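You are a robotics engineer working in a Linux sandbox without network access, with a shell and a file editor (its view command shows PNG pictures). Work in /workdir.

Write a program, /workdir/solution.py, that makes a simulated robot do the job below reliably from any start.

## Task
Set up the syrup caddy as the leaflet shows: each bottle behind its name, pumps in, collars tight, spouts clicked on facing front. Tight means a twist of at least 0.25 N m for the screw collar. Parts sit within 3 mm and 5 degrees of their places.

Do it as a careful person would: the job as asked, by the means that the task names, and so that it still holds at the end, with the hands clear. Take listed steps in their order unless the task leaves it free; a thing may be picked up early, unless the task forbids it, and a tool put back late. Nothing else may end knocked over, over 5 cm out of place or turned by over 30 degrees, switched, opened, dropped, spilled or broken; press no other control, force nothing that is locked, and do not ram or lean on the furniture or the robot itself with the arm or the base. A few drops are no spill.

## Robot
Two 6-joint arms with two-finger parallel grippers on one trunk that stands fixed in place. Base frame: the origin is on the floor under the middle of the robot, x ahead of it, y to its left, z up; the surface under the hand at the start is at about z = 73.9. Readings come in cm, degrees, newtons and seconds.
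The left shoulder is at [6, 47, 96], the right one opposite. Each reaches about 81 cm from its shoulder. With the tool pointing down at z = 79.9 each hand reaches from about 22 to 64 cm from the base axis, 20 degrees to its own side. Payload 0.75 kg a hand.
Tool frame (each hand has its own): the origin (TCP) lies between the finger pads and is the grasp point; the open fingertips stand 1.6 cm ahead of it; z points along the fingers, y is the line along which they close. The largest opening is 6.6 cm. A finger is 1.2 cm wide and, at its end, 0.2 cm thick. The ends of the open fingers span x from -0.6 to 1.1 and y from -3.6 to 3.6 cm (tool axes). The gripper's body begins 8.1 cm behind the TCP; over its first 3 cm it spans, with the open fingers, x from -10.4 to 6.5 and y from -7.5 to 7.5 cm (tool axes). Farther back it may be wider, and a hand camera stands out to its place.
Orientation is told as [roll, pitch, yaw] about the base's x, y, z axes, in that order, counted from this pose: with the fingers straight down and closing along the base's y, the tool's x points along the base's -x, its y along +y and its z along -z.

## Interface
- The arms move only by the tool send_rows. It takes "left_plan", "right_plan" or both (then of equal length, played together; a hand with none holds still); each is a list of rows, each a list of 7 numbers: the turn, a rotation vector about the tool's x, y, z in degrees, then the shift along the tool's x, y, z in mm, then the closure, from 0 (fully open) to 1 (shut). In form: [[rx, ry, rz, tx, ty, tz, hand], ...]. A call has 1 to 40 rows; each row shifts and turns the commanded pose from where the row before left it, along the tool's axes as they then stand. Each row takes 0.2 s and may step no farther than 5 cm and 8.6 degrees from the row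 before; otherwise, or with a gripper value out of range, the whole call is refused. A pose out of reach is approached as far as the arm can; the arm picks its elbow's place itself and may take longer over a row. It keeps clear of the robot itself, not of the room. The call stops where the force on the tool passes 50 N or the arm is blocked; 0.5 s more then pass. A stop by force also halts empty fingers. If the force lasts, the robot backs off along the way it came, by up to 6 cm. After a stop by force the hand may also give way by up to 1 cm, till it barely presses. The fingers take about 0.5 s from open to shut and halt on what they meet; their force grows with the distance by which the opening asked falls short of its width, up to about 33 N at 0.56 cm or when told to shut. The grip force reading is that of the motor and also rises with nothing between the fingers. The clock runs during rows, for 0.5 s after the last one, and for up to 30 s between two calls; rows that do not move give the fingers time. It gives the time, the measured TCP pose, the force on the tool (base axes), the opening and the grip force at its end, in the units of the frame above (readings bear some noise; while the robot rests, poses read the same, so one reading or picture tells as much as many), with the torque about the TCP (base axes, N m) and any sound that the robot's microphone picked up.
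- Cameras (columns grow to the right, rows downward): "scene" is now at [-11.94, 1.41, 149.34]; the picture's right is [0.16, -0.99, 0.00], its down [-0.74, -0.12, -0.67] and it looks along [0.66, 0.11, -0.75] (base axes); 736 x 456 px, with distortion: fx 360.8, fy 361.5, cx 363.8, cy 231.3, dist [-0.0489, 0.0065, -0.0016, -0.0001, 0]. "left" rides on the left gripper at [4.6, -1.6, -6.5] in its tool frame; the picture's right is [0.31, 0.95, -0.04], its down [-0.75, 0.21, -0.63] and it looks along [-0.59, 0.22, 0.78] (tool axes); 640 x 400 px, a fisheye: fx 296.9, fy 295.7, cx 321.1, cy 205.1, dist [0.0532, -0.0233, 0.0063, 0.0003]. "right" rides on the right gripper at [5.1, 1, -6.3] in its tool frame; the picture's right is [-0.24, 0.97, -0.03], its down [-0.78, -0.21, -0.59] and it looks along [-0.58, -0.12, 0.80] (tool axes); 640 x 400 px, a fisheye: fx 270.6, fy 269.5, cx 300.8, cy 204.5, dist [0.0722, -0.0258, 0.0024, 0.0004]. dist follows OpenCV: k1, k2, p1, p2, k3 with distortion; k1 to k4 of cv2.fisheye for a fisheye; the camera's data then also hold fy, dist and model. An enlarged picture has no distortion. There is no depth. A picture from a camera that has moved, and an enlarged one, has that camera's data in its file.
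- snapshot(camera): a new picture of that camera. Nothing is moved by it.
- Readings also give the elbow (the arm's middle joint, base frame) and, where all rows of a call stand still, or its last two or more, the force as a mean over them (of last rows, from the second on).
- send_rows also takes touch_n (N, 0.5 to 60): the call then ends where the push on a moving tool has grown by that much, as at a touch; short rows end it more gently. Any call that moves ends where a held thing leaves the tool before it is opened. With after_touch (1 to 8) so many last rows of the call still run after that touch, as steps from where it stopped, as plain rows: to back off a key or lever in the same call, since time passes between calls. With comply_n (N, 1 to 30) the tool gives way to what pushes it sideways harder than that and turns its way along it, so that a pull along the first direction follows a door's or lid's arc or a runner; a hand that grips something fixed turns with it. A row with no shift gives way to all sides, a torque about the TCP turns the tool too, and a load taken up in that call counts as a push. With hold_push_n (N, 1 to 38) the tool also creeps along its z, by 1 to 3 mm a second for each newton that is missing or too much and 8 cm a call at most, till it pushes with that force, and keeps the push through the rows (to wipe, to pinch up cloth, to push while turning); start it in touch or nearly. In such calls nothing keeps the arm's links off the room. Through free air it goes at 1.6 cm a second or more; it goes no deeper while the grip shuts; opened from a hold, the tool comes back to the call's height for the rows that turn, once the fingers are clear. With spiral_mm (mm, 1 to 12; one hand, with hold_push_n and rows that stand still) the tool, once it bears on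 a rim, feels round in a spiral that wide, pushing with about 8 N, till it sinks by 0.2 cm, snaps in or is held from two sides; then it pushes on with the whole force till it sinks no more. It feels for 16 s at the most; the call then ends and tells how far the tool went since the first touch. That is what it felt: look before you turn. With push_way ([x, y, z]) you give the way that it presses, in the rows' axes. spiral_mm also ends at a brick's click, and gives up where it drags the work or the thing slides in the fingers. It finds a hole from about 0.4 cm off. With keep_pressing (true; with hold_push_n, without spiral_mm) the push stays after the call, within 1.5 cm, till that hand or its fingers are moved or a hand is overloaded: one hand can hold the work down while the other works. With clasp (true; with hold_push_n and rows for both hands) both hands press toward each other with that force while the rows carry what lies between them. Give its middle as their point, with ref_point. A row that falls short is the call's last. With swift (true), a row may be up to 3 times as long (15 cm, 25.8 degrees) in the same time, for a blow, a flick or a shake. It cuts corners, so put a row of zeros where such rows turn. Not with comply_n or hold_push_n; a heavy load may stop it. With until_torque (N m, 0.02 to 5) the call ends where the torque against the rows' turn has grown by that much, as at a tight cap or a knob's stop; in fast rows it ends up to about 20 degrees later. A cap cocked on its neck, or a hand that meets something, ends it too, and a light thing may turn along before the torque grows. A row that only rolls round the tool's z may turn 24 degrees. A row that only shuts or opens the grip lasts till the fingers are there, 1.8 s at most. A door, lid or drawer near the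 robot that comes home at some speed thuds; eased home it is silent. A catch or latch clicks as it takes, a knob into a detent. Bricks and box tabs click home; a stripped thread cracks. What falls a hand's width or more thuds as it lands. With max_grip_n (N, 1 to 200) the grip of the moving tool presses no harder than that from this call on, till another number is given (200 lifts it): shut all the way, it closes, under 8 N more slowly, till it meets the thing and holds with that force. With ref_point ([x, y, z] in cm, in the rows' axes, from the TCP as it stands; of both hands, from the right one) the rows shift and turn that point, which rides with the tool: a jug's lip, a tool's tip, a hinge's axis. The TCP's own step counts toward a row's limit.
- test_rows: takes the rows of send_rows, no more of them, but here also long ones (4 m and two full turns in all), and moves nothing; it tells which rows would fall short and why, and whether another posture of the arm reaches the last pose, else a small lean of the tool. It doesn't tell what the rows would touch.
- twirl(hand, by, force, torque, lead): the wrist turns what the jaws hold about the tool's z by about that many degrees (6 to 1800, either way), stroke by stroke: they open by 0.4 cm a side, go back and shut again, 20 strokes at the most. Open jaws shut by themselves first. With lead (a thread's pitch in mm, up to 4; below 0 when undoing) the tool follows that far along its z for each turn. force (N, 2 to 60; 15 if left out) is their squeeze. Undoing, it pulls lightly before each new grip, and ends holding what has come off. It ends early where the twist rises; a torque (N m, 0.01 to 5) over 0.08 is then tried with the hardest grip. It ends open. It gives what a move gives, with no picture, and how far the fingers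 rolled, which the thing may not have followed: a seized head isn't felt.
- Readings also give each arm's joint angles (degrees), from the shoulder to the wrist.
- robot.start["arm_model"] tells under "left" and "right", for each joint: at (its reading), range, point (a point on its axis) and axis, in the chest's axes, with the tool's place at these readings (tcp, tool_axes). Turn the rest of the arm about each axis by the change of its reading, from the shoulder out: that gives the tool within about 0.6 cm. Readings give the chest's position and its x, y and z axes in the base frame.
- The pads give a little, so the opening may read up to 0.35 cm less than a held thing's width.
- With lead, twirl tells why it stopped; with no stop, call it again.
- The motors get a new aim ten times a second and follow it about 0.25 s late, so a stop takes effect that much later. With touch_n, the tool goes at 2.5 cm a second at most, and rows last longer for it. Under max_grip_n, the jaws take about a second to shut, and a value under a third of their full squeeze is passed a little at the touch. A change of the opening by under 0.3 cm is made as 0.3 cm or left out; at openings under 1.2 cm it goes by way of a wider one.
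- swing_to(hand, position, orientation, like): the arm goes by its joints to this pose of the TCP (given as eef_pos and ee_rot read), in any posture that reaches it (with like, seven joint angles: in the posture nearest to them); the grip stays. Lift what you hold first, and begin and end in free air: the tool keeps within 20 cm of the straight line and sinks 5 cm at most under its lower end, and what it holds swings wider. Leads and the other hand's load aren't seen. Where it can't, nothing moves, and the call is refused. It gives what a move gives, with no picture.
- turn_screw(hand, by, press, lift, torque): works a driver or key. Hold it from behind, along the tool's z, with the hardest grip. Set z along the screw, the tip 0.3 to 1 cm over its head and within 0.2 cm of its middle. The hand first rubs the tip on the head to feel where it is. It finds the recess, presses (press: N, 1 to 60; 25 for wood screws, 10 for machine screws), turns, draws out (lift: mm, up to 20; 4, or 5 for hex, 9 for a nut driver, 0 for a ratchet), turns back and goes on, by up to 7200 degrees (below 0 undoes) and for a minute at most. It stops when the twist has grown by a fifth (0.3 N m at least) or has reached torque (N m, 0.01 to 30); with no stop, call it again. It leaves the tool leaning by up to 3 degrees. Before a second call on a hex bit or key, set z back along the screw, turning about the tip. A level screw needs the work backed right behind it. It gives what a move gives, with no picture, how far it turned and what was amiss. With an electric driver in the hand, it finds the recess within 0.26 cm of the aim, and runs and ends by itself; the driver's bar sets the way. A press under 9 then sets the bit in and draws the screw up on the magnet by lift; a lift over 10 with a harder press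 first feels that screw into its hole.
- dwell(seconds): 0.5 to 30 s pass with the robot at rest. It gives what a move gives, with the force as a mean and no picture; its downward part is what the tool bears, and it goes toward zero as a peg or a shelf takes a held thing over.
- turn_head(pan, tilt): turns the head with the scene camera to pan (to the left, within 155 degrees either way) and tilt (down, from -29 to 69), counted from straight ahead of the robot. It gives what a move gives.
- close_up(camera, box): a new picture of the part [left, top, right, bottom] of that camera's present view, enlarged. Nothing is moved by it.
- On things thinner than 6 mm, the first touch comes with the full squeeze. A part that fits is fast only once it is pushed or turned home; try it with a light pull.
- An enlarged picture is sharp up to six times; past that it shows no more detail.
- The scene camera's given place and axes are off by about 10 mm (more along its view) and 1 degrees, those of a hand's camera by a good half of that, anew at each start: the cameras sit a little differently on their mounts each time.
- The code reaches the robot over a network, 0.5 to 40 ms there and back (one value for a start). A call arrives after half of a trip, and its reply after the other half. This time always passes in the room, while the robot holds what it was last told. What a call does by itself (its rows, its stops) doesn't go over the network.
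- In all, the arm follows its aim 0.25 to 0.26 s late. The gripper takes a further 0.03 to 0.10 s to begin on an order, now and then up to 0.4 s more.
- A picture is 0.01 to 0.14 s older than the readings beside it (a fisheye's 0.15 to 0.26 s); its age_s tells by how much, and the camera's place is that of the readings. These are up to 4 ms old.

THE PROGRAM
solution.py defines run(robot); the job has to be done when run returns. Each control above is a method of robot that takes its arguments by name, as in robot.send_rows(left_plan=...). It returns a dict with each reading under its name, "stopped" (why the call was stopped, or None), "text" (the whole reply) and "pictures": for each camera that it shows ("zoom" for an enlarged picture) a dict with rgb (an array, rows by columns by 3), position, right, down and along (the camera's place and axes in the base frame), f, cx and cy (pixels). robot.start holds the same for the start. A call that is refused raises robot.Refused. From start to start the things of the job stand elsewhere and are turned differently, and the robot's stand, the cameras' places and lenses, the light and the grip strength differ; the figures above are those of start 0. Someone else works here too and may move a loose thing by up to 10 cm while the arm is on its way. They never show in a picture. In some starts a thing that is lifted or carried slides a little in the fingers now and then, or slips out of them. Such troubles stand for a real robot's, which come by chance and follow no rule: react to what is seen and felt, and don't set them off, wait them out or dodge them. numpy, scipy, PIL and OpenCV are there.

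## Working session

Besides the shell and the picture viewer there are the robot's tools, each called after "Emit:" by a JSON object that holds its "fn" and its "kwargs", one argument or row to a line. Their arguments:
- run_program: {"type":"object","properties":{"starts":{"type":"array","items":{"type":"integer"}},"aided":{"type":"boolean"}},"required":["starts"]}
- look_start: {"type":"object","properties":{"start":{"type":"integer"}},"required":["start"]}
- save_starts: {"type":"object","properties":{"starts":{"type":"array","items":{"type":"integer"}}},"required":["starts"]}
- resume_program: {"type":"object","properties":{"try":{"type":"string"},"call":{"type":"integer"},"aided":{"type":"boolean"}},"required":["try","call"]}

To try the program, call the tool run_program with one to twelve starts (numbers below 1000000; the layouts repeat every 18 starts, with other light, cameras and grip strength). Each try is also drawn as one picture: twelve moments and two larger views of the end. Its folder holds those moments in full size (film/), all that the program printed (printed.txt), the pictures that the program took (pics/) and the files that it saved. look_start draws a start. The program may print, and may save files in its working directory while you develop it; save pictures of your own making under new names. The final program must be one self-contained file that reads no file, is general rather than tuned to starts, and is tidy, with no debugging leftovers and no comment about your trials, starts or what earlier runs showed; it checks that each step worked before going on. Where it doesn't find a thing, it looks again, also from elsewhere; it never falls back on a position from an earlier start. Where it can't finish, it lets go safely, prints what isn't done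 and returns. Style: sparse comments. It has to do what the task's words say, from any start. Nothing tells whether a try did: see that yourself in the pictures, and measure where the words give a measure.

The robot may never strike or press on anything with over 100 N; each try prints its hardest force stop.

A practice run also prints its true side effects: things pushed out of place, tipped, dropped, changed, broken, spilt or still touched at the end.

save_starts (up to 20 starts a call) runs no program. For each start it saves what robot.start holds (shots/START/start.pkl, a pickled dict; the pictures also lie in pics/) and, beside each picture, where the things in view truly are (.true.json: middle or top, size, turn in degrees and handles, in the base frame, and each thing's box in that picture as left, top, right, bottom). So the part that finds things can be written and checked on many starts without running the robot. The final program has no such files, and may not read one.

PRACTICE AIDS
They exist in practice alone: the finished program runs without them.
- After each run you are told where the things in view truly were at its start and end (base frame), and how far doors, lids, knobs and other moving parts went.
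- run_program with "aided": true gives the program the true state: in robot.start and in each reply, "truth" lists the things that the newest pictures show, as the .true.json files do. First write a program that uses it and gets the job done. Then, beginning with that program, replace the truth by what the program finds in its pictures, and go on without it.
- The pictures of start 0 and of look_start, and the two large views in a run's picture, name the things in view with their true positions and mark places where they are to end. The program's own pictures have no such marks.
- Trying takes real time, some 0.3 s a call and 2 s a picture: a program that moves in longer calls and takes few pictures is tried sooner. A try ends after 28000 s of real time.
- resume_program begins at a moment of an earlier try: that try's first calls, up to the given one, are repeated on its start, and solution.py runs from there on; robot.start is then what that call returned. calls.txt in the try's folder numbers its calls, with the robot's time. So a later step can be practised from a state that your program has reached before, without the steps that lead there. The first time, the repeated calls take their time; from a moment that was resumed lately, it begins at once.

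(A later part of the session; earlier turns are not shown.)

Emit:
{"fn": "run_program", "kwargs": {
  "starts": [4,5,7,9],
  "aided": true
}}

```text
start 4: the program ran to its end; ended at 454 s after 358 calls; force stops 0; side effects: none; picture: runs/007_start4/film.png
truly, at the start (base frame, cm): syrup caddy middle [49.5, -3.0, 75.6], turned -100.0 degrees; palm sugar syrup bottle middle [52.3, 23.7, 79.8], turned 30.0 degrees; syrup pump middle [55.8, -24.3, 81.4], turned 95.0 degrees; melon syrup bottle middle [50.4, 31.1, 79.8], turned 92.0 degrees; syrup pump middle [57.7, -30.2, 81.4], turned -4.0 degrees; rose syrup bottle middle [55.1, 16.7, 79.8], turned 22.0 degrees; syrup pump middle [59.7, -36.1, 81.4], turned -102.0 degrees; screw collar middle [50.7, -25.1, 74.8], turned 158.0 degrees; pump spout middle [43.9, -27.7, 75.2], turned 116.0 degrees; screw collar middle [53.2, -31.5, 74.8], turned -129.0 degrees; pump spout middle [45.9, -33.3, 75.2], turned 154.0 degrees; screw collar middle [54.6, -40.0, 74.8], turned 21.0 degrees; pump spout middle [47.3, -40.3, 75.2], turned 70.0 degrees; pump stand middle [51.2, -32.4, 78.9], turned -72.0 degrees; bottle board middle [52.9, 23.9, 73.6], turned -80.0 degrees
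truly, at the end (base frame, cm): syrup caddy middle [35.4, -9.1, 75.6], turned -97.0 degrees; palm sugar syrup bottle middle [52.3, 23.7, 79.8], turned 30.0 degrees; syrup pump middle [55.8, -24.3, 81.4], turned 95.0 degrees; melon syrup bottle middle [50.4, 31.1, 79.8], turned 92.0 degrees; syrup pump middle [57.7, -30.2, 81.4], turned -4.0 degrees; rose syrup bottle middle [55.1, 16.7, 79.8], turned 22.0 degrees; syrup pump middle [59.7, -36.1, 81.4], turned -102.0 degrees; screw collar middle [50.7, -25.1, 74.8], turned 158.0 degrees; pump spout middle [43.9, -27.7, 75.2], turned 116.0 degrees; screw collar middle [53.2, -31.5, 74.8], turned -129.0 degrees; pump spout middle [45.9, -33.3, 75.2], turned 154.0 degrees; screw collar middle [54.6, -40.0, 74.8], turned 21.0 degrees; pump spout middle [47.3, -40.3, 75.2], turned 70.0 degrees; napkin middle [49.0, 49.6, 75.0], its own corners [[49.2, 47.7, 73.1], [53.1, 40.3, 74.1], [50.7, 38.8, 73.1], [38.5, 58.2, 73.1]], 31% lying open; pump stand middle [51.2, -32.4, 78.9], turned -72.0 degrees
0.16  0.08 -0.13] 5 [0.03 0.05 0.01] 1 [ 0.   -0.    0.02]
left [ 0.11 -0.04  0.02] 5 [-0.   -0.05  0.05] 1 [ 0.01  0.01 -0.01]
left [ 0.15  0.09 -0.  ] 2 [-0.03 -0.04 -0.01] 5 [-0.09  0.13 -0.13]
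left [-0.19  0.05 -0.17] 5 [ 0.07  0.08 -0.05] 3 [-0.04 -0.01 -0.  ]
left [-0.07  0.09 -0.08] 5 [-0.07  0.08 -0.08] 5 [-0.03  0.01  0.03]
left [ 0.02  0.01 -0.02] 1 [ 0.04 -0.02 -0.03] 2 [-0.01 -0.03  0.03]
left [ 0.05 -0.01 -0.09] 5 [ 0.01 -0.02 -0.05] 5 [ 0.04 -0.1   0.03]
left [-0.26 -0.18  0.11] 5 [-0.05  0.07  0.01] 5 [ 0.02 -0.    0.01]
left [ 0.06 -0.01 -0.06] 3 [-0.01  0.01 -0.03] 5 [ 0.03 -0.04  0.08]
left [ 0.23 -0.15  0.1 ] 5 [0.02 0.02 0.11] 5 [ 0.04 -0.02  0.03]
left [0.08 0.07 0.07] 5 [-0.02 -0.16  0.05] 5 [ 0.1   0.19 -0.13]
left [ 0.06 -0.03  0.16] 5 [-0.01 -0.02 -0.04] 5 [-0.01 -0.   -0.07]
left [-0.09 -0.03 -0.26] 5 [ 0.02 -0.03  0.03] 5 [-0.06  0.12 -0.11]
[[ 0.    0.    0.    0.    0.    0.  ]
 [ 0.14 -0.16 -0.4  -0.38  0.29 -0.09]
 [ 0.03 -0.08  0.26  0.04  0.24  0.08]]

start 5: the program ran to its end; ended at 458 s after 355 calls; force stops 0; side effects: none; picture: runs/007_start5/film.png
truly, at the start (base frame, cm): syrup caddy middle [54.0, -10.2, 76.3], turned -72.0 degrees; palm sugar syrup bottle middle [50.0, 17.7, 80.2], turned -151.0 degrees; syrup pump middle [60.4, -33.0, 81.5], turned 53.0 degrees; rose syrup bottle middle [53.4, 25.8, 80.2], turned -110.0 degrees; syrup pump middle [59.9, -38.7, 81.5], turned -96.0 degrees; melon syrup bottle middle [47.8, 11.0, 80.2], turned 67.0 degrees; syrup pump middle [59.4, -44.4, 81.5], turned -28.0 degrees; screw collar middle [56.3, -32.4, 75.5], turned 21.0 degrees; pump spout middle [48.9, -32.5, 75.9], turned 83.0 degrees; screw collar middle [52.2, -38.9, 75.5], turned -78.0 degrees; pump spout middle [46.6, -37.5, 75.9], turned -169.0 degrees; screw collar middle [53.3, -45.8, 75.5], turned 147.0 degrees; pump spout middle [48.3, -42.9, 75.9], turned 121.0 degrees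; pump stand middle [53.7, -38.2, 79.2], turned -95.0 degrees; bottle board middle [51.0, 18.0, 74.5], turned -103.0 degrees
truly, at the end (base frame, cm): syrup caddy middle [33.3, -8.1, 76.3], turned -90.0 degrees; palm sugar syrup bottle middle [50.0, 17.7, 80.2], turned -151.0 degrees; syrup pump middle [60.4, -33.0, 81.5], turned 53.0 degrees; rose syrup bottle middle [53.4, 25.8, 80.2], turned -110.0 degrees; syrup pump middle [59.9, -38.7, 81.5], turned -96.0 degrees; melon syrup bottle middle [47.8, 11.0, 80.2], turned 67.0 degrees; syrup pump middle [59.4, -44.4, 81.5], turned -28.0 degrees; screw collar middle [56.3, -32.4, 75.5], turned 21.0 degrees; pump spout middle [48.9, -32.5, 75.9], turned 83.0 degrees; screw collar middle [52.2, -38.9, 75.5], turned -78.0 degrees; pump spout middle [46.6, -37.5, 75.9], turned -169.0 degrees; screw collar middle [53.3, -45.8, 75.5], turned 147.0 degrees; pump spout middle [48.3, -42.9, 75.9], turned 121.0 degrees; napkin middle [45.9, 43.3, 75.8], its own corners [[46.2, 41.5, 73.9], [50.6, 34.3, 75.0], [48.3, 32.6, 73.9], [34.8, 51.2, 74.0]], 31% lying open; pump stand middle [53.7, -38.2, 79.2], turned -95.0 degrees
.03]
left [0.25 0.04 0.08] 5 [-0.04 -0.03 -0.04] 4 [-0.03 -0.04 -0.  ]
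left [-0.18  0.11 -0.13] 5 [0.04 0.02 0.1 ] 2 [ 0.04 -0.02  0.04]
left [ 0.09 -0.12  0.17] 1 [0.   0.04 0.03] 5 [-0.07  0.12 -0.05]
left [-0.06  0.01  0.  ] 2 [0.04 0.01 0.01] 5 [ 0.02  0.   -0.04]
left [-0.16 -0.07 -0.01] 5 [-0.06 -0.11  0.07] 1 [0.01 0.04 0.01]
left [-0.01  0.    0.08] 0 [-0.01  0.    0.08] 5 [-0.11 -0.06 -0.1 ]
left [-0.16 -0.17  0.05] 3 [ 0.02  0.   -0.05] 4 [-0.01 -0.01 -0.01]
left [-0.15  0.01 -0.01] 1 [-0.02 -0.01  0.03] 5 [-0.04  0.04  0.05]
left [-0.44  0.23 -0.49] 2 [0.01 0.01 0.1 ] 4 [-0.01 -0.01 -0.01]
left [-0.05 -0.04  0.07] 5 [0.06 0.03 0.14] 5 [ 0.11 -0.04  0.05]
left [-0.18 -0.21  0.07] 2 [-0.04  0.02 -0.01] 5 [ 0.08 -0.1   0.04]
left [-0.04 -0.26 -0.01] 5 [-0.12  0.28 -0.28] 5 [-0.06 -0.01  0.03]
left [-0.26  0.01 -0.2 ] 5 [ 0.01  0.08 -0.23] 5 [-0.01 -0.02 -0.08]
[[ 0.    0.    0.    0.    0.    0.  ]
 [ 0.15 -0.08 -0.55 -0.09  0.73 -0.26]
 [ 0.   -0.08 -0.11 -0.26 -0.02 -0.28]]

start 7: the program ran to its end; ended at 458 s after 366 calls; force stops 0; side effects: none; picture: runs/007_start7/film.png
truly, at the start (base frame, cm): syrup caddy middle [52.7, -6.4, 76.1], turned -79.0 degrees; palm sugar syrup bottle middle [49.3, 13.6, 80.2], turned 67.0 degrees; syrup pump middle [62.8, -26.6, 81.6], turned 137.0 degrees; melon syrup bottle middle [49.8, 21.9, 80.2], turned -15.0 degrees; syrup pump middle [62.7, -32.6, 81.6], turned -4.0 degrees; rose syrup bottle middle [53.2, 27.8, 80.2], turned -15.0 degrees; syrup pump middle [62.7, -38.6, 81.6], turned 41.0 degrees; screw collar middle [56.7, -26.6, 75.2], turned -142.0 degrees; pump spout middle [50.2, -26.5, 75.7], turned 90.0 degrees; screw collar middle [58.0, -31.1, 75.2], turned 123.0 degrees; pump spout middle [47.8, -32.2, 75.7], turned -3.0 degrees;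 screw collar middle [56.6, -36.8, 75.2], turned 31.0 degrees; pump spout middle [47.6, -38.2, 75.7], turned -75.0 degrees; pump stand middle [56.1, -32.6, 79.2], turned -91.0 degrees; bottle board middle [50.3, 20.8, 74.2], turned -115.0 degrees
truly, at the end (base frame, cm): syrup caddy middle [32.9, -7.4, 76.1], turned -87.0 degrees; palm sugar syrup bottle middle [49.3, 13.6, 80.2], turned 67.0 degrees; syrup pump middle [62.8, -26.6, 81.6], turned 137.0 degrees; melon syrup bottle middle [49.8, 21.9, 80.2], turned -15.0 degrees; syrup pump middle [62.7, -32.6, 81.6], turned -4.0 degrees; rose syrup bottle middle [53.2, 27.8, 80.2], turned -15.0 degrees; syrup pump middle [62.7, -38.6, 81.6], turned 41.0 degrees; screw collar middle [56.7, -26.6, 75.2], turned -142.0 degrees; pump spout middle [50.2, -26.5, 75.7], turned 90.0 degrees; screw collar middle [58.0, -31.1, 75.2], turned 123.0 degrees; pump spout middle [47.8, -32.2, 75.7], turned -3.0 degrees; screw collar middle [56.6, -36.8, 75.2], turned 31.0 degrees; pump spout middle [47.6, -38.2, 75.7], turned -75.0 degrees; napkin middle [46.7, 48.6, 75.5], its own corners [[47.0, 46.7, 73.6], [51.6, 39.7, 74.7], [49.4, 37.9, 73.6], [35.4, 56.2, 73.6]], 31% lying open
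0.08 -0.12 -0.06] 5 [ 0.01 -0.06 -0.05] 5 [ 0.04 -0.14 -0.03]
left [ 0.11 -0.25  0.19] 5 [ 0.15 -0.19  0.06] 5 [ 0.11 -0.06  0.23]
left [-0.02  0.06  0.01] 5 [ 0.07 -0.04  0.08] 5 [ 0.1  -0.17  0.12]
left [ 0.07 -0.2   0.15] 1 [-0.02 -0.02  0.01] 5 [-0.02 -0.08  0.11]
left [-0.18  0.02 -0.08] 5 [-0.06 -0.03  0.03] 5 [-0.09 -0.02  0.07]
left [ 0.16 -0.15  0.19] 2 [-0.03 -0.04 -0.  ] 5 [-0.   -0.01  0.01]
left [ 0.08 -0.15  0.02] 5 [ 0.01 -0.06  0.03] 5 [-0.05  0.01 -0.02]
left [-0.14  0.15 -0.22] 5 [0.   0.01 0.06] 5 [-0.01  0.11  0.08]
left [-0.13 -0.08 -0.12] 5 [-0.13  0.07 -0.16] 1 [0.03 0.02 0.04]
left [-0.09 -0.04 -0.02] 5 [ 0.09  0.03 -0.  ] 5 [-0.02 -0.07  0.08]
left [-0.11 -0.   -0.05] 5 [ 0.08 -0.07 -0.03] 5 [-0.01  0.02 -0.09]
left [0.13 0.01 0.07] 5 [-0.03 -0.02 -0.04] 5 [ 0.04 -0.04  0.05]
left [ 0.07  0.04 -0.01] 1 [-0.03 -0.03  0.01] 5 [ 0.02  0.01 -0.01]
[[ 0.    0.    0.    0.    0.    0.  ]
 [-0.06 -0.56 -0.17 -0.33 -0.04 -0.2 ]
 [-0.14 -0.3   0.54  0.19  0.25 -0.11]]

start 9: the program ran to its end; ended at 470 s after 372 calls; force stops 0; side effects: none; picture: runs/007_start9/film.png
truly, at the start (base frame, cm): syrup caddy middle [52.7, -10.5, 75.8], turned -82.0 degrees; rose syrup bottle middle [56.9, 10.6, 80.2], turned -94.0 degrees; syrup pump middle [58.9, -30.3, 81.8], turned -156.0 degrees; melon syrup bottle middle [57.2, 25.5, 80.5], turned -75.0 degrees; syrup pump middle [59.8, -36.7, 81.8], turned 140.0 degrees; palm sugar syrup bottle middle [58.0, 18.0, 80.2], turned 71.0 degrees; syrup pump middle [60.7, -43.0, 81.8], turned 54.0 degrees; screw collar middle [52.4, -31.3, 74.9], turned 111.0 degrees; pump spout middle [44.7, -32.3, 75.4], turned 93.0 degrees; screw collar middle [53.5, -36.4, 74.9], turned 148.0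 degrees; pump spout middle [44.7, -38.1, 75.4], turned -159.0 degrees; screw collar middle [53.0, -46.3, 74.9], turned 155.0 degrees; pump spout middle [46.7, -44.3, 75.4], turned 111.0 degrees; bottle board middle [57.2, 17.2, 73.8], turned -99.0 degrees; pump stand middle [52.8, -37.7, 79.1], turned -82.0 degrees
truly, at the end (base frame, cm): syrup caddy middle [33.3, -8.2, 75.8], turned -90.0 degrees; rose syrup bottle middle [56.9, 10.6, 80.2], turned -94.0 degrees; syrup pump middle [58.9, -30.3, 81.8], turned -156.0 degrees; melon syrup bottle middle [57.2, 25.5, 80.5], turned -75.0 degrees; syrup pump middle [59.8, -36.7, 81.8], turned 140.0 degrees; palm sugar syrup bottle middle [58.0, 18.0, 80.2], turned 71.0 degrees; syrup pump middle [60.7, -43.0, 81.8], turned 54.0 degrees; screw collar middle [52.4, -31.3, 74.9], turned 111.0 degrees; pump spout middle [44.7, -32.3, 75.4], turned 93.0 degrees; screw collar middle [53.5, -36.4, 74.9], turned 148.0 degrees; pump spout middle [44.7, -38.1, 75.4], turned -159.0 degrees; screw collar middle [53.0, -46.3, 74.9], turned 155.0 degrees; pump spout middle [46.7, -44.3, 75.4], turned 111.0 degrees; napkin middle [52.8, 42.8, 75.1], its own corners [[52.9, 41.0, 73.2], [56.7, 33.5, 74.2], [54.3, 32.0, 73.2], [42.4, 51.7, 73.2]], 31% lying open; pump stand middle [52.8, -37.7, 79.1], turned -82.0 degrees
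6  0.08  0.06] 5 [-0.02  0.11 -0.05] 2 [-0.01  0.03 -0.04]
left [ 0.06 -0.28  0.21] 5 [ 0.09 -0.05  0.09] 5 [-0.01  0.03  0.02]
left [ 0.01  0.18 -0.1 ] 5 [0.03 0.04 0.07] 5 [-0.05 -0.04  0.33]
left [-0.01 -0.11  0.28] 2 [ 0.01  0.   -0.02] 5 [0.02 0.   0.  ]
left [-0.05  0.   -0.02] 2 [-0.03 -0.02 -0.05] 3 [ 0.01 -0.02  0.07]
left [-0.04 -0.1   0.09] 5 [-0.04 -0.13  0.04] 5 [-0.01 -0.    0.04]
left [-0.19 -0.03  0.01] 2 [-0.02 -0.03 -0.04] 5 [ 0.02 -0.01  0.06]
left [-0.22  0.04 -0.05] 3 [ 0.03 -0.03 -0.01] 5 [-0.04  0.15 -0.  ]
left [ 0.12 -0.14  0.17] 5 [-0.02 -0.05  0.04] 5 [ 0.11 -0.17 -0.02]
left [-0.09  0.01  0.07] 5 [-0.06  0.02 -0.08] 5 [ 0.01 -0.03 -0.03]
left [-0.16 -0.08 -0.07] 5 [-0.03 -0.11  0.05] 3 [-0.02  0.04 -0.05]
left [-0.15 -0.03  0.03] 5 [-0.03  0.03  0.02] 4 [ 0.   -0.01  0.05]
left [-0.19 -0.12  0.21] 5 [ 0.08 -0.1   0.02] 5 [-0.08  0.07 -0.06]
[[ 0.    0.    0.    0.    0.    0.  ]
 [ 0.    0.04 -0.23 -0.25  0.21 -0.3 ]
 [-0.16 -0.   -0.16 -0.06  0.04 -0.09]]
```

```bash
cd /workdir; cat runs/007_start4/printed.txt | grep -v cannot | cut -c1-150
```

```text
True True
right [ 0.03  0.09 -0.11] 5 [ 0.05 -0.04 -0.08] 5 [-0.05  0.12 -0.03]
right [-0.01 -0.12  0.01] 5 [-0.04 -0.04  0.03] 3 [ 0.01 -0.03 -0.07]
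right [ 0.09 -0.02  0.11] 4 [ 0.   -0.02 -0.04] 5 [-0.21 -0.05 -0.03]
right [-0.03 -0.01 -0.06] 0 [-0.03 -0.01 -0.06] 2 [ 0.02  0.03 -0.03]
right [0.11 0.11 0.07] 5 [-0.03 -0.02  0.01] 0 [-0.01 -0.04  0.  ]
right [ 0.11 -0.1   0.05] 5 [-0.06 -0.18 -0.25] 1 [-0.    0.03  0.06]
right [-0.05  0.07  0.05] 2 [0.04 0.02 0.02] 5 [ 0.08  0.08 -0.3 ]
right [-0.13 -0.1  -0.31] 5 [-0.02 -0.01 -0.02] 5 [ 0.07 -0.04  0.03]
right [ 0.27 -0.06 -0.1 ] 5 [-0.06  0.02 -0.15] 5 [ 0.05 -0.01 -0.03]
right [ 0.03 -0.13 -0.08] 5 [-0.01 -0.06  0.06] 3 [ 0.02 -0.03 -0.05]
right [ 0.03 -0.2  -0.11] 5 [ 0.02  0.04 -0.11] 5 [-0.04  0.12  0.01]
right [0.08 0.04 0.1 ] 5 [-0.03 -0.05  0.05] 5 [ 0.02 -0.04 -0.09]
right [-0.01 -0.28 -0.01] 5 [ 0.02 -0.08 -0.05] 5 [-0.02  0.02 -0.01]
right [ 0.14 -0.05 -0.23] 5 [ 0.02 -0.03 -0.04] 5 [0.   0.07 0.04]
right [0.07 0.03 0.05] 5 [-0.02  0.01  0.01] 5 [0.04 0.07 0.17]
right [-0.   -0.02  0.12] 5 [ 0.08  0.15 -0.21] 5 [0.02 0.02 0.07]
[[ 0.    0.    0.    0.    0.    0.  ]
 [ 0.08 -0.14 -0.7  -0.23  0.39  0.33]
 [-0.08  0.36  0.08 -0.25  0.6   0.3 ]]
left [-0.08  0.12 -0.36] 5 [ 0.02  0.15 -0.22] 5 [0.04 0.04 0.15]
left [-0.02 -0.05  0.08] 2 [ 0.02 -0.01  0.08] 1 [ 0.02 -0.02  0.03]
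left [ 0.04 -0.09  0.  ] 2 [ 0.01 -0.03 -0.06] 2 [ 0.02 -0.02 -0.01]
left [-0.16  0.08 -0.13] 5 [0.03 0.05 0.01] 1 [ 0.   -0.    0.02]
left [ 0.11 -0.04  0.02] 5 [-0.   -0.05  0.05] 1 [ 0.01  0.01 -0.01]
left [ 0.15  0.09 -0.  ] 2 [-0.03 -0.04 -0.01] 5 [-0.09  0.13 -0.13]
left [-0.19  0.05 -0.17] 5 [ 0.07  0.08 -0.05] 3 [-0.04 -0.01 -0.  ]
left [-0.07  0.09 -0.08] 5 [-0.07  0.08 -0.08] 5 [-0.03  0.01  0.03]
left [ 0.02  0.01 -0.02] 1 [ 0.04 -0.02 -0.03] 2 [-0.01 -0.03  0.03]
left [ 0.05 -0.01 -0.09] 5 [ 0.01 -0.02 -0.05] 5 [ 0.04 -0.1   0.03]
left [-0.26 -0.18  0.11] 5 [-0.05  0.07  0.01] 5 [ 0.02 -0.    0.01]
left [ 0.06 -0.01 -0.06] 3 [-0.01  0.01 -0.03] 5 [ 0.03 -0.04  0.08]
left [ 0.23 -0.15  0.1 ] 5 [0.02 0.02 0.11] 5 [ 0.04 -0.02  0.03]
left [0.08 0.07 0.07] 5 [-0.02 -0.16  0.05] 5 [ 0.1   0.19 -0.13]
left [ 0.06 -0.03  0.16] 5 [-0.01 -0.02 -0.04] 5 [-0.01 -0.   -0.07]
left [-0.09 -0.03 -0.26] 5 [ 0.02 -0.03  0.03] 5 [-0.06  0.12 -0.11]
[[ 0.    0.    0.    0.    0.    0.  ]
 [ 0.14 -0.16 -0.4  -0.38  0.29 -0.09]
 [ 0.03 -0.08  0.26  0.04  0.24  0.08]]
                                                                                                                                                      
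```

```bash
cd /workdir && ls && ls src dev runs && wc -l src/* dev/* && cat src/10_geom.py src/20_view.py
```

```text
dev
mont.py
pics
runs
shots
solution.py
src
start0
t.py
t2.py
t3.py
dev:
arm0.py
base0.py
caddy_p.py
exp1.py
kin0.py
load.py
obs.pkl
obs2.pkl
viz.py

runs:
002_start0
003_start0
005_start0
005_start1
005_start2
005_start3
006_start0
006_start2
007_start4
007_start5
007_start7
007_start9

src:
10_geom.py
20_view.py
30_fit.py
40_arm.py
       75 src/10_geom.py
      135 src/20_view.py
      173 src/30_fit.py
      230 src/40_arm.py
       34 dev/arm0.py
       21 dev/base0.py
       13 dev/caddy_p.py
       65 dev/exp1.py
       30 dev/kin0.py
        2 dev/load.py
   129986 dev/obs.pkl
   129987 dev/obs2.pkl
       47 dev/viz.py
   260798 total
import itertools

import cv2
import numpy as np
from scipy.spatial.transform import Rotation

DEG = np.pi / 180
UP = np.array([0.0, 0.0, 1.0])
DOWN_TOOL = np.diag([-1.0, 1.0, -1.0])


def turn(v):
    return cv2.Rodrigues(np.array(v, float))[0]


def turn_of(R):
    return Rotation.from_matrix(R).as_rotvec()


def about_z(degrees):
    return turn(UP * degrees * DEG)


def unit(v):
    return v / (np.linalg.norm(v, axis=-1, keepdims=True) + 1e-12)


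def norm(v):
    return float(np.linalg.norm(v))


def wrap(angle, period=360.0):
    return (angle + period / 2) % period - period / 2


def pose(p=(0, 0, 0), R=None):
    T = np.eye(4)
    T[:3, 3] = p
    if R is not None:
        T[:3, :3] = R
    return T


def inv(T):
    return np.linalg.inv(T)


def apply(T, points):
    return np.asarray(points, float) @ T[:3, :3].T + T[:3, 3]


def step(x):
    """The small motion given by three shifts and a rotation vector."""
    return pose(x[:3], turn(x[3:6]))


def scaled(s):
    return np.diag([s, s, s, 1.0])


def shifted(T, by):
    return pose(by) @ T


def yaw_of(T):
    return np.arctan2(T[1, 0] - T[0, 1], T[0, 0] + T[1, 1]) / DEG


def lean_of(T):
    return np.arccos(np.clip(T[2, 2], -1, 1)) / DEG


def tool(yaw, tilt=0.0):
    """Tool axes with the fingers tilted from straight down toward the heading yaw."""
    return about_z(yaw) @ turn([0, -tilt * DEG, 0]) @ DOWN_TOOL
class View:
    """A picture with its lens; T is the camera's pose as the robot tells it."""

    def __init__(self, pic):
        self.rgb = np.asarray(pic["rgb"], np.float32)
        self.h, self.w = self.rgb.shape[:2]
        self.f = np.array([pic["f"], pic.get("fy", pic["f"])])
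        self.c = np.array([pic["cx"], pic["cy"]])
        self.model, self.dist = pic.get("model"), pic.get("dist")
        u, _, vt = np.linalg.svd(np.array([pic["right"], pic["down"], pic["along"]]).T)
        self.T = pose(pic["position"], u @ vt)
        self.smooth = cv2.GaussianBlur(self.rgb, (0, 0), 0.8)
        self.fields = {}
        self.usable = np.zeros((self.h, self.w), np.uint8)
        self.usable[3:-3, 3:-3] = 1
        if self.model == "fisheye":
            v, u = np.mgrid[:self.h, :self.w]
            radius = np.hypot(u - self.c[0], v - self.c[1])
            lit = radius[self.smooth.max(2) > 25]
            self.usable[radius > np.percentile(lit, 99.9) - 6] = 0

    def project(self, P):
        x, y, z = P[..., 0], P[..., 1], P[..., 2]
        k = self.dist
        if self.model == "fisheye":
            r = np.hypot(x, y) + 1e-9
            t = np.minimum(np.arctan2(r, z), 1.6)
            t2 = t * t
            g = t * (1 + t2 * (k[0] + t2 * (k[1] + t2 * (k[2] + t2 * k[3])))) / r
            a, b = x * g, y * g
        else:
            z = np.maximum(z, 1e-3)
            a, b = x / z, y / z
            if k is not None:
                r2 = np.minimum(a * a + b * b, 4.0)
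                g = 1 + r2 * (k[0] + r2 * (k[1] + r2 * k[4]))
                a, b = (a * g + 2 * k[2] * a * b + k[3] * (r2 + 2 * a * a),
                        b * g + 2 * k[3] * a * b + k[2] * (r2 + 2 * b * b))
        return np.stack([a, b], -1) * self.f + self.c

    def rays(self, uv):
        ab = (np.asarray(uv, float) - self.c) / self.f
        if self.model == "fisheye":
            k, r = self.dist, np.linalg.norm(ab, axis=-1, keepdims=True) + 1e-9
            t = r
            for _ in range(8):
                t2 = t * t
                t = r / (1 + t2 * (k[0] + t2 * (k[1] + t2 * (k[2] + t2 * k[3]))))
            return np.concatenate([ab / r * np.sin(t), np.cos(t)], -1)
        P = np.concatenate([ab, np.ones_like(ab[..., :1])], -1)
        if self.dist is not None:
            for _ in range(8):
                P[..., :2] += (uv - self.project(P)) / self.f
        return unit(P)

    def sees(self, uv):
        u, v = np.rint(np.clip(uv, 0, [self.w - 1, self.h - 1])).astype(int).T
        return self.usable[v, u].T > 0

    def sample(self, uv, image=None):
        image = self.smooth if image is None else image
        flat = np.clip(uv, -9, 9999).reshape(-1, 2).astype(np.float32)
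        grid = np.resize(flat, (-(-len(flat) // 512), 512, 2))
        out = cv2.remap(image, grid, None, cv2.INTER_LINEAR, borderMode=cv2.BORDER_REPLICATE)
        return out.reshape(-1, *image.shape[2:])[:len(flat)].reshape(*uv.shape[:-1], *image.shape[2:])


class Box:
    def __init__(self, low, high):
        self.low, self.high = np.array(low, float), np.array(high, float)

    def span(self, eye, d, skin):
        """Where the rays eye + t d enter and leave the solid, grown by skin."""
        d = np.where(np.abs(d) < 1e-9, 1e-9, d)
        a, b = (self.low - skin - eye) / d, (self.high + skin - eye) / d
        return np.minimum(a, b).max(-1), np.maximum(a, b).min(-1)


class Drum:
    def __init__(self, r, z0, z1):
        self.r, self.slab = r, Box([-1e3, -1e3, z0], [1e3, 1e3, z1])

    def span(self, eye, d, skin):
        enter, leave = self.slab.span(eye, d, skin)
        a = (d[:, :2] ** 2).sum(1) + 1e-12
        b = d[:, :2] @ eye[:2] / a
        root = np.sqrt(np.maximum(b * b - (eye[:2] @ eye[:2] - (self.r + skin) ** 2) / a, 0))
        return np.maximum(enter, -b - root), np.minimum(leave, -b + root)


def hidden(solids, eye, points, skin):
    out = np.zeros(len(points), bool)
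    for solid in solids:
        enter, leave = solid.span(eye, points - eye, skin)
        out |= (enter < leave) & (enter < 1) & (leave > 0)
    return out


# An edge is a set of rows: point, tangent, outward direction, kind, weight.
ANY, LIGHT, DARK, TINT = 0, 1, 2, 3


def edge(points, tangent, outward, kind, weight):
    rows = np.zeros((len(points), 11))
    rows[:, :3], rows[:, 3:6], rows[:, 6:9], rows[:, 9], rows[:, 10] = points, tangent, outward, kind, weight
    return rows


def line(a, b, n, outward=(0, 0, 0), kind=ANY, weight=1.0):
    a, b = np.array(a, float), np.array(b, float)
    return edge(a + np.outer((np.arange(n) + 0.7) / (n + 0.4), b - a), unit(b - a), outward, kind, weight)


def frame(corners, counts, kind=ANY, weight=1.0):
    c = np.array(corners, float)
    return np.vstack([line(c[i - 1], c[i], counts[i % 2], unit((c[i - 1] + c[i]) / 2 - c.mean(0)), kind, weight)
                      for i in range(4)])


def ring(r, z, n, kind=ANY, weight=1.0, half=0, eye=None):
    """A circle round the axis; half 1 keeps the arc whose wall faces the eye, -1 the other."""
    t = np.arange(n) * 2 * np.pi / n
    out = np.stack([np.cos(t), np.sin(t), 0 * t], 1)
    rows = edge(out * r + UP * z, np.cross(UP, out), out, kind, weight)
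    return rows[half * (out @ eye - r) > 0] if half else rows


def rod(a, b, r, eye, n, kind=ANY, weight=1.0):
    """The two outlines of a round rod."""
    a, b = np.array(a, float), np.array(b, float)
    axis = unit(b - a)
    to_eye = eye - a - axis * ((eye - a) @ axis)
    c = min(r / norm(to_eye), 1.0)
    sides = [unit(to_eye) * c + s * np.cross(axis, unit(to_eye)) * np.sqrt(1 - c * c) for s in (-1, 1)]
    return np.vstack([line(a + r * o, b + r * o, n, o, kind, weight) for o in sides])
```

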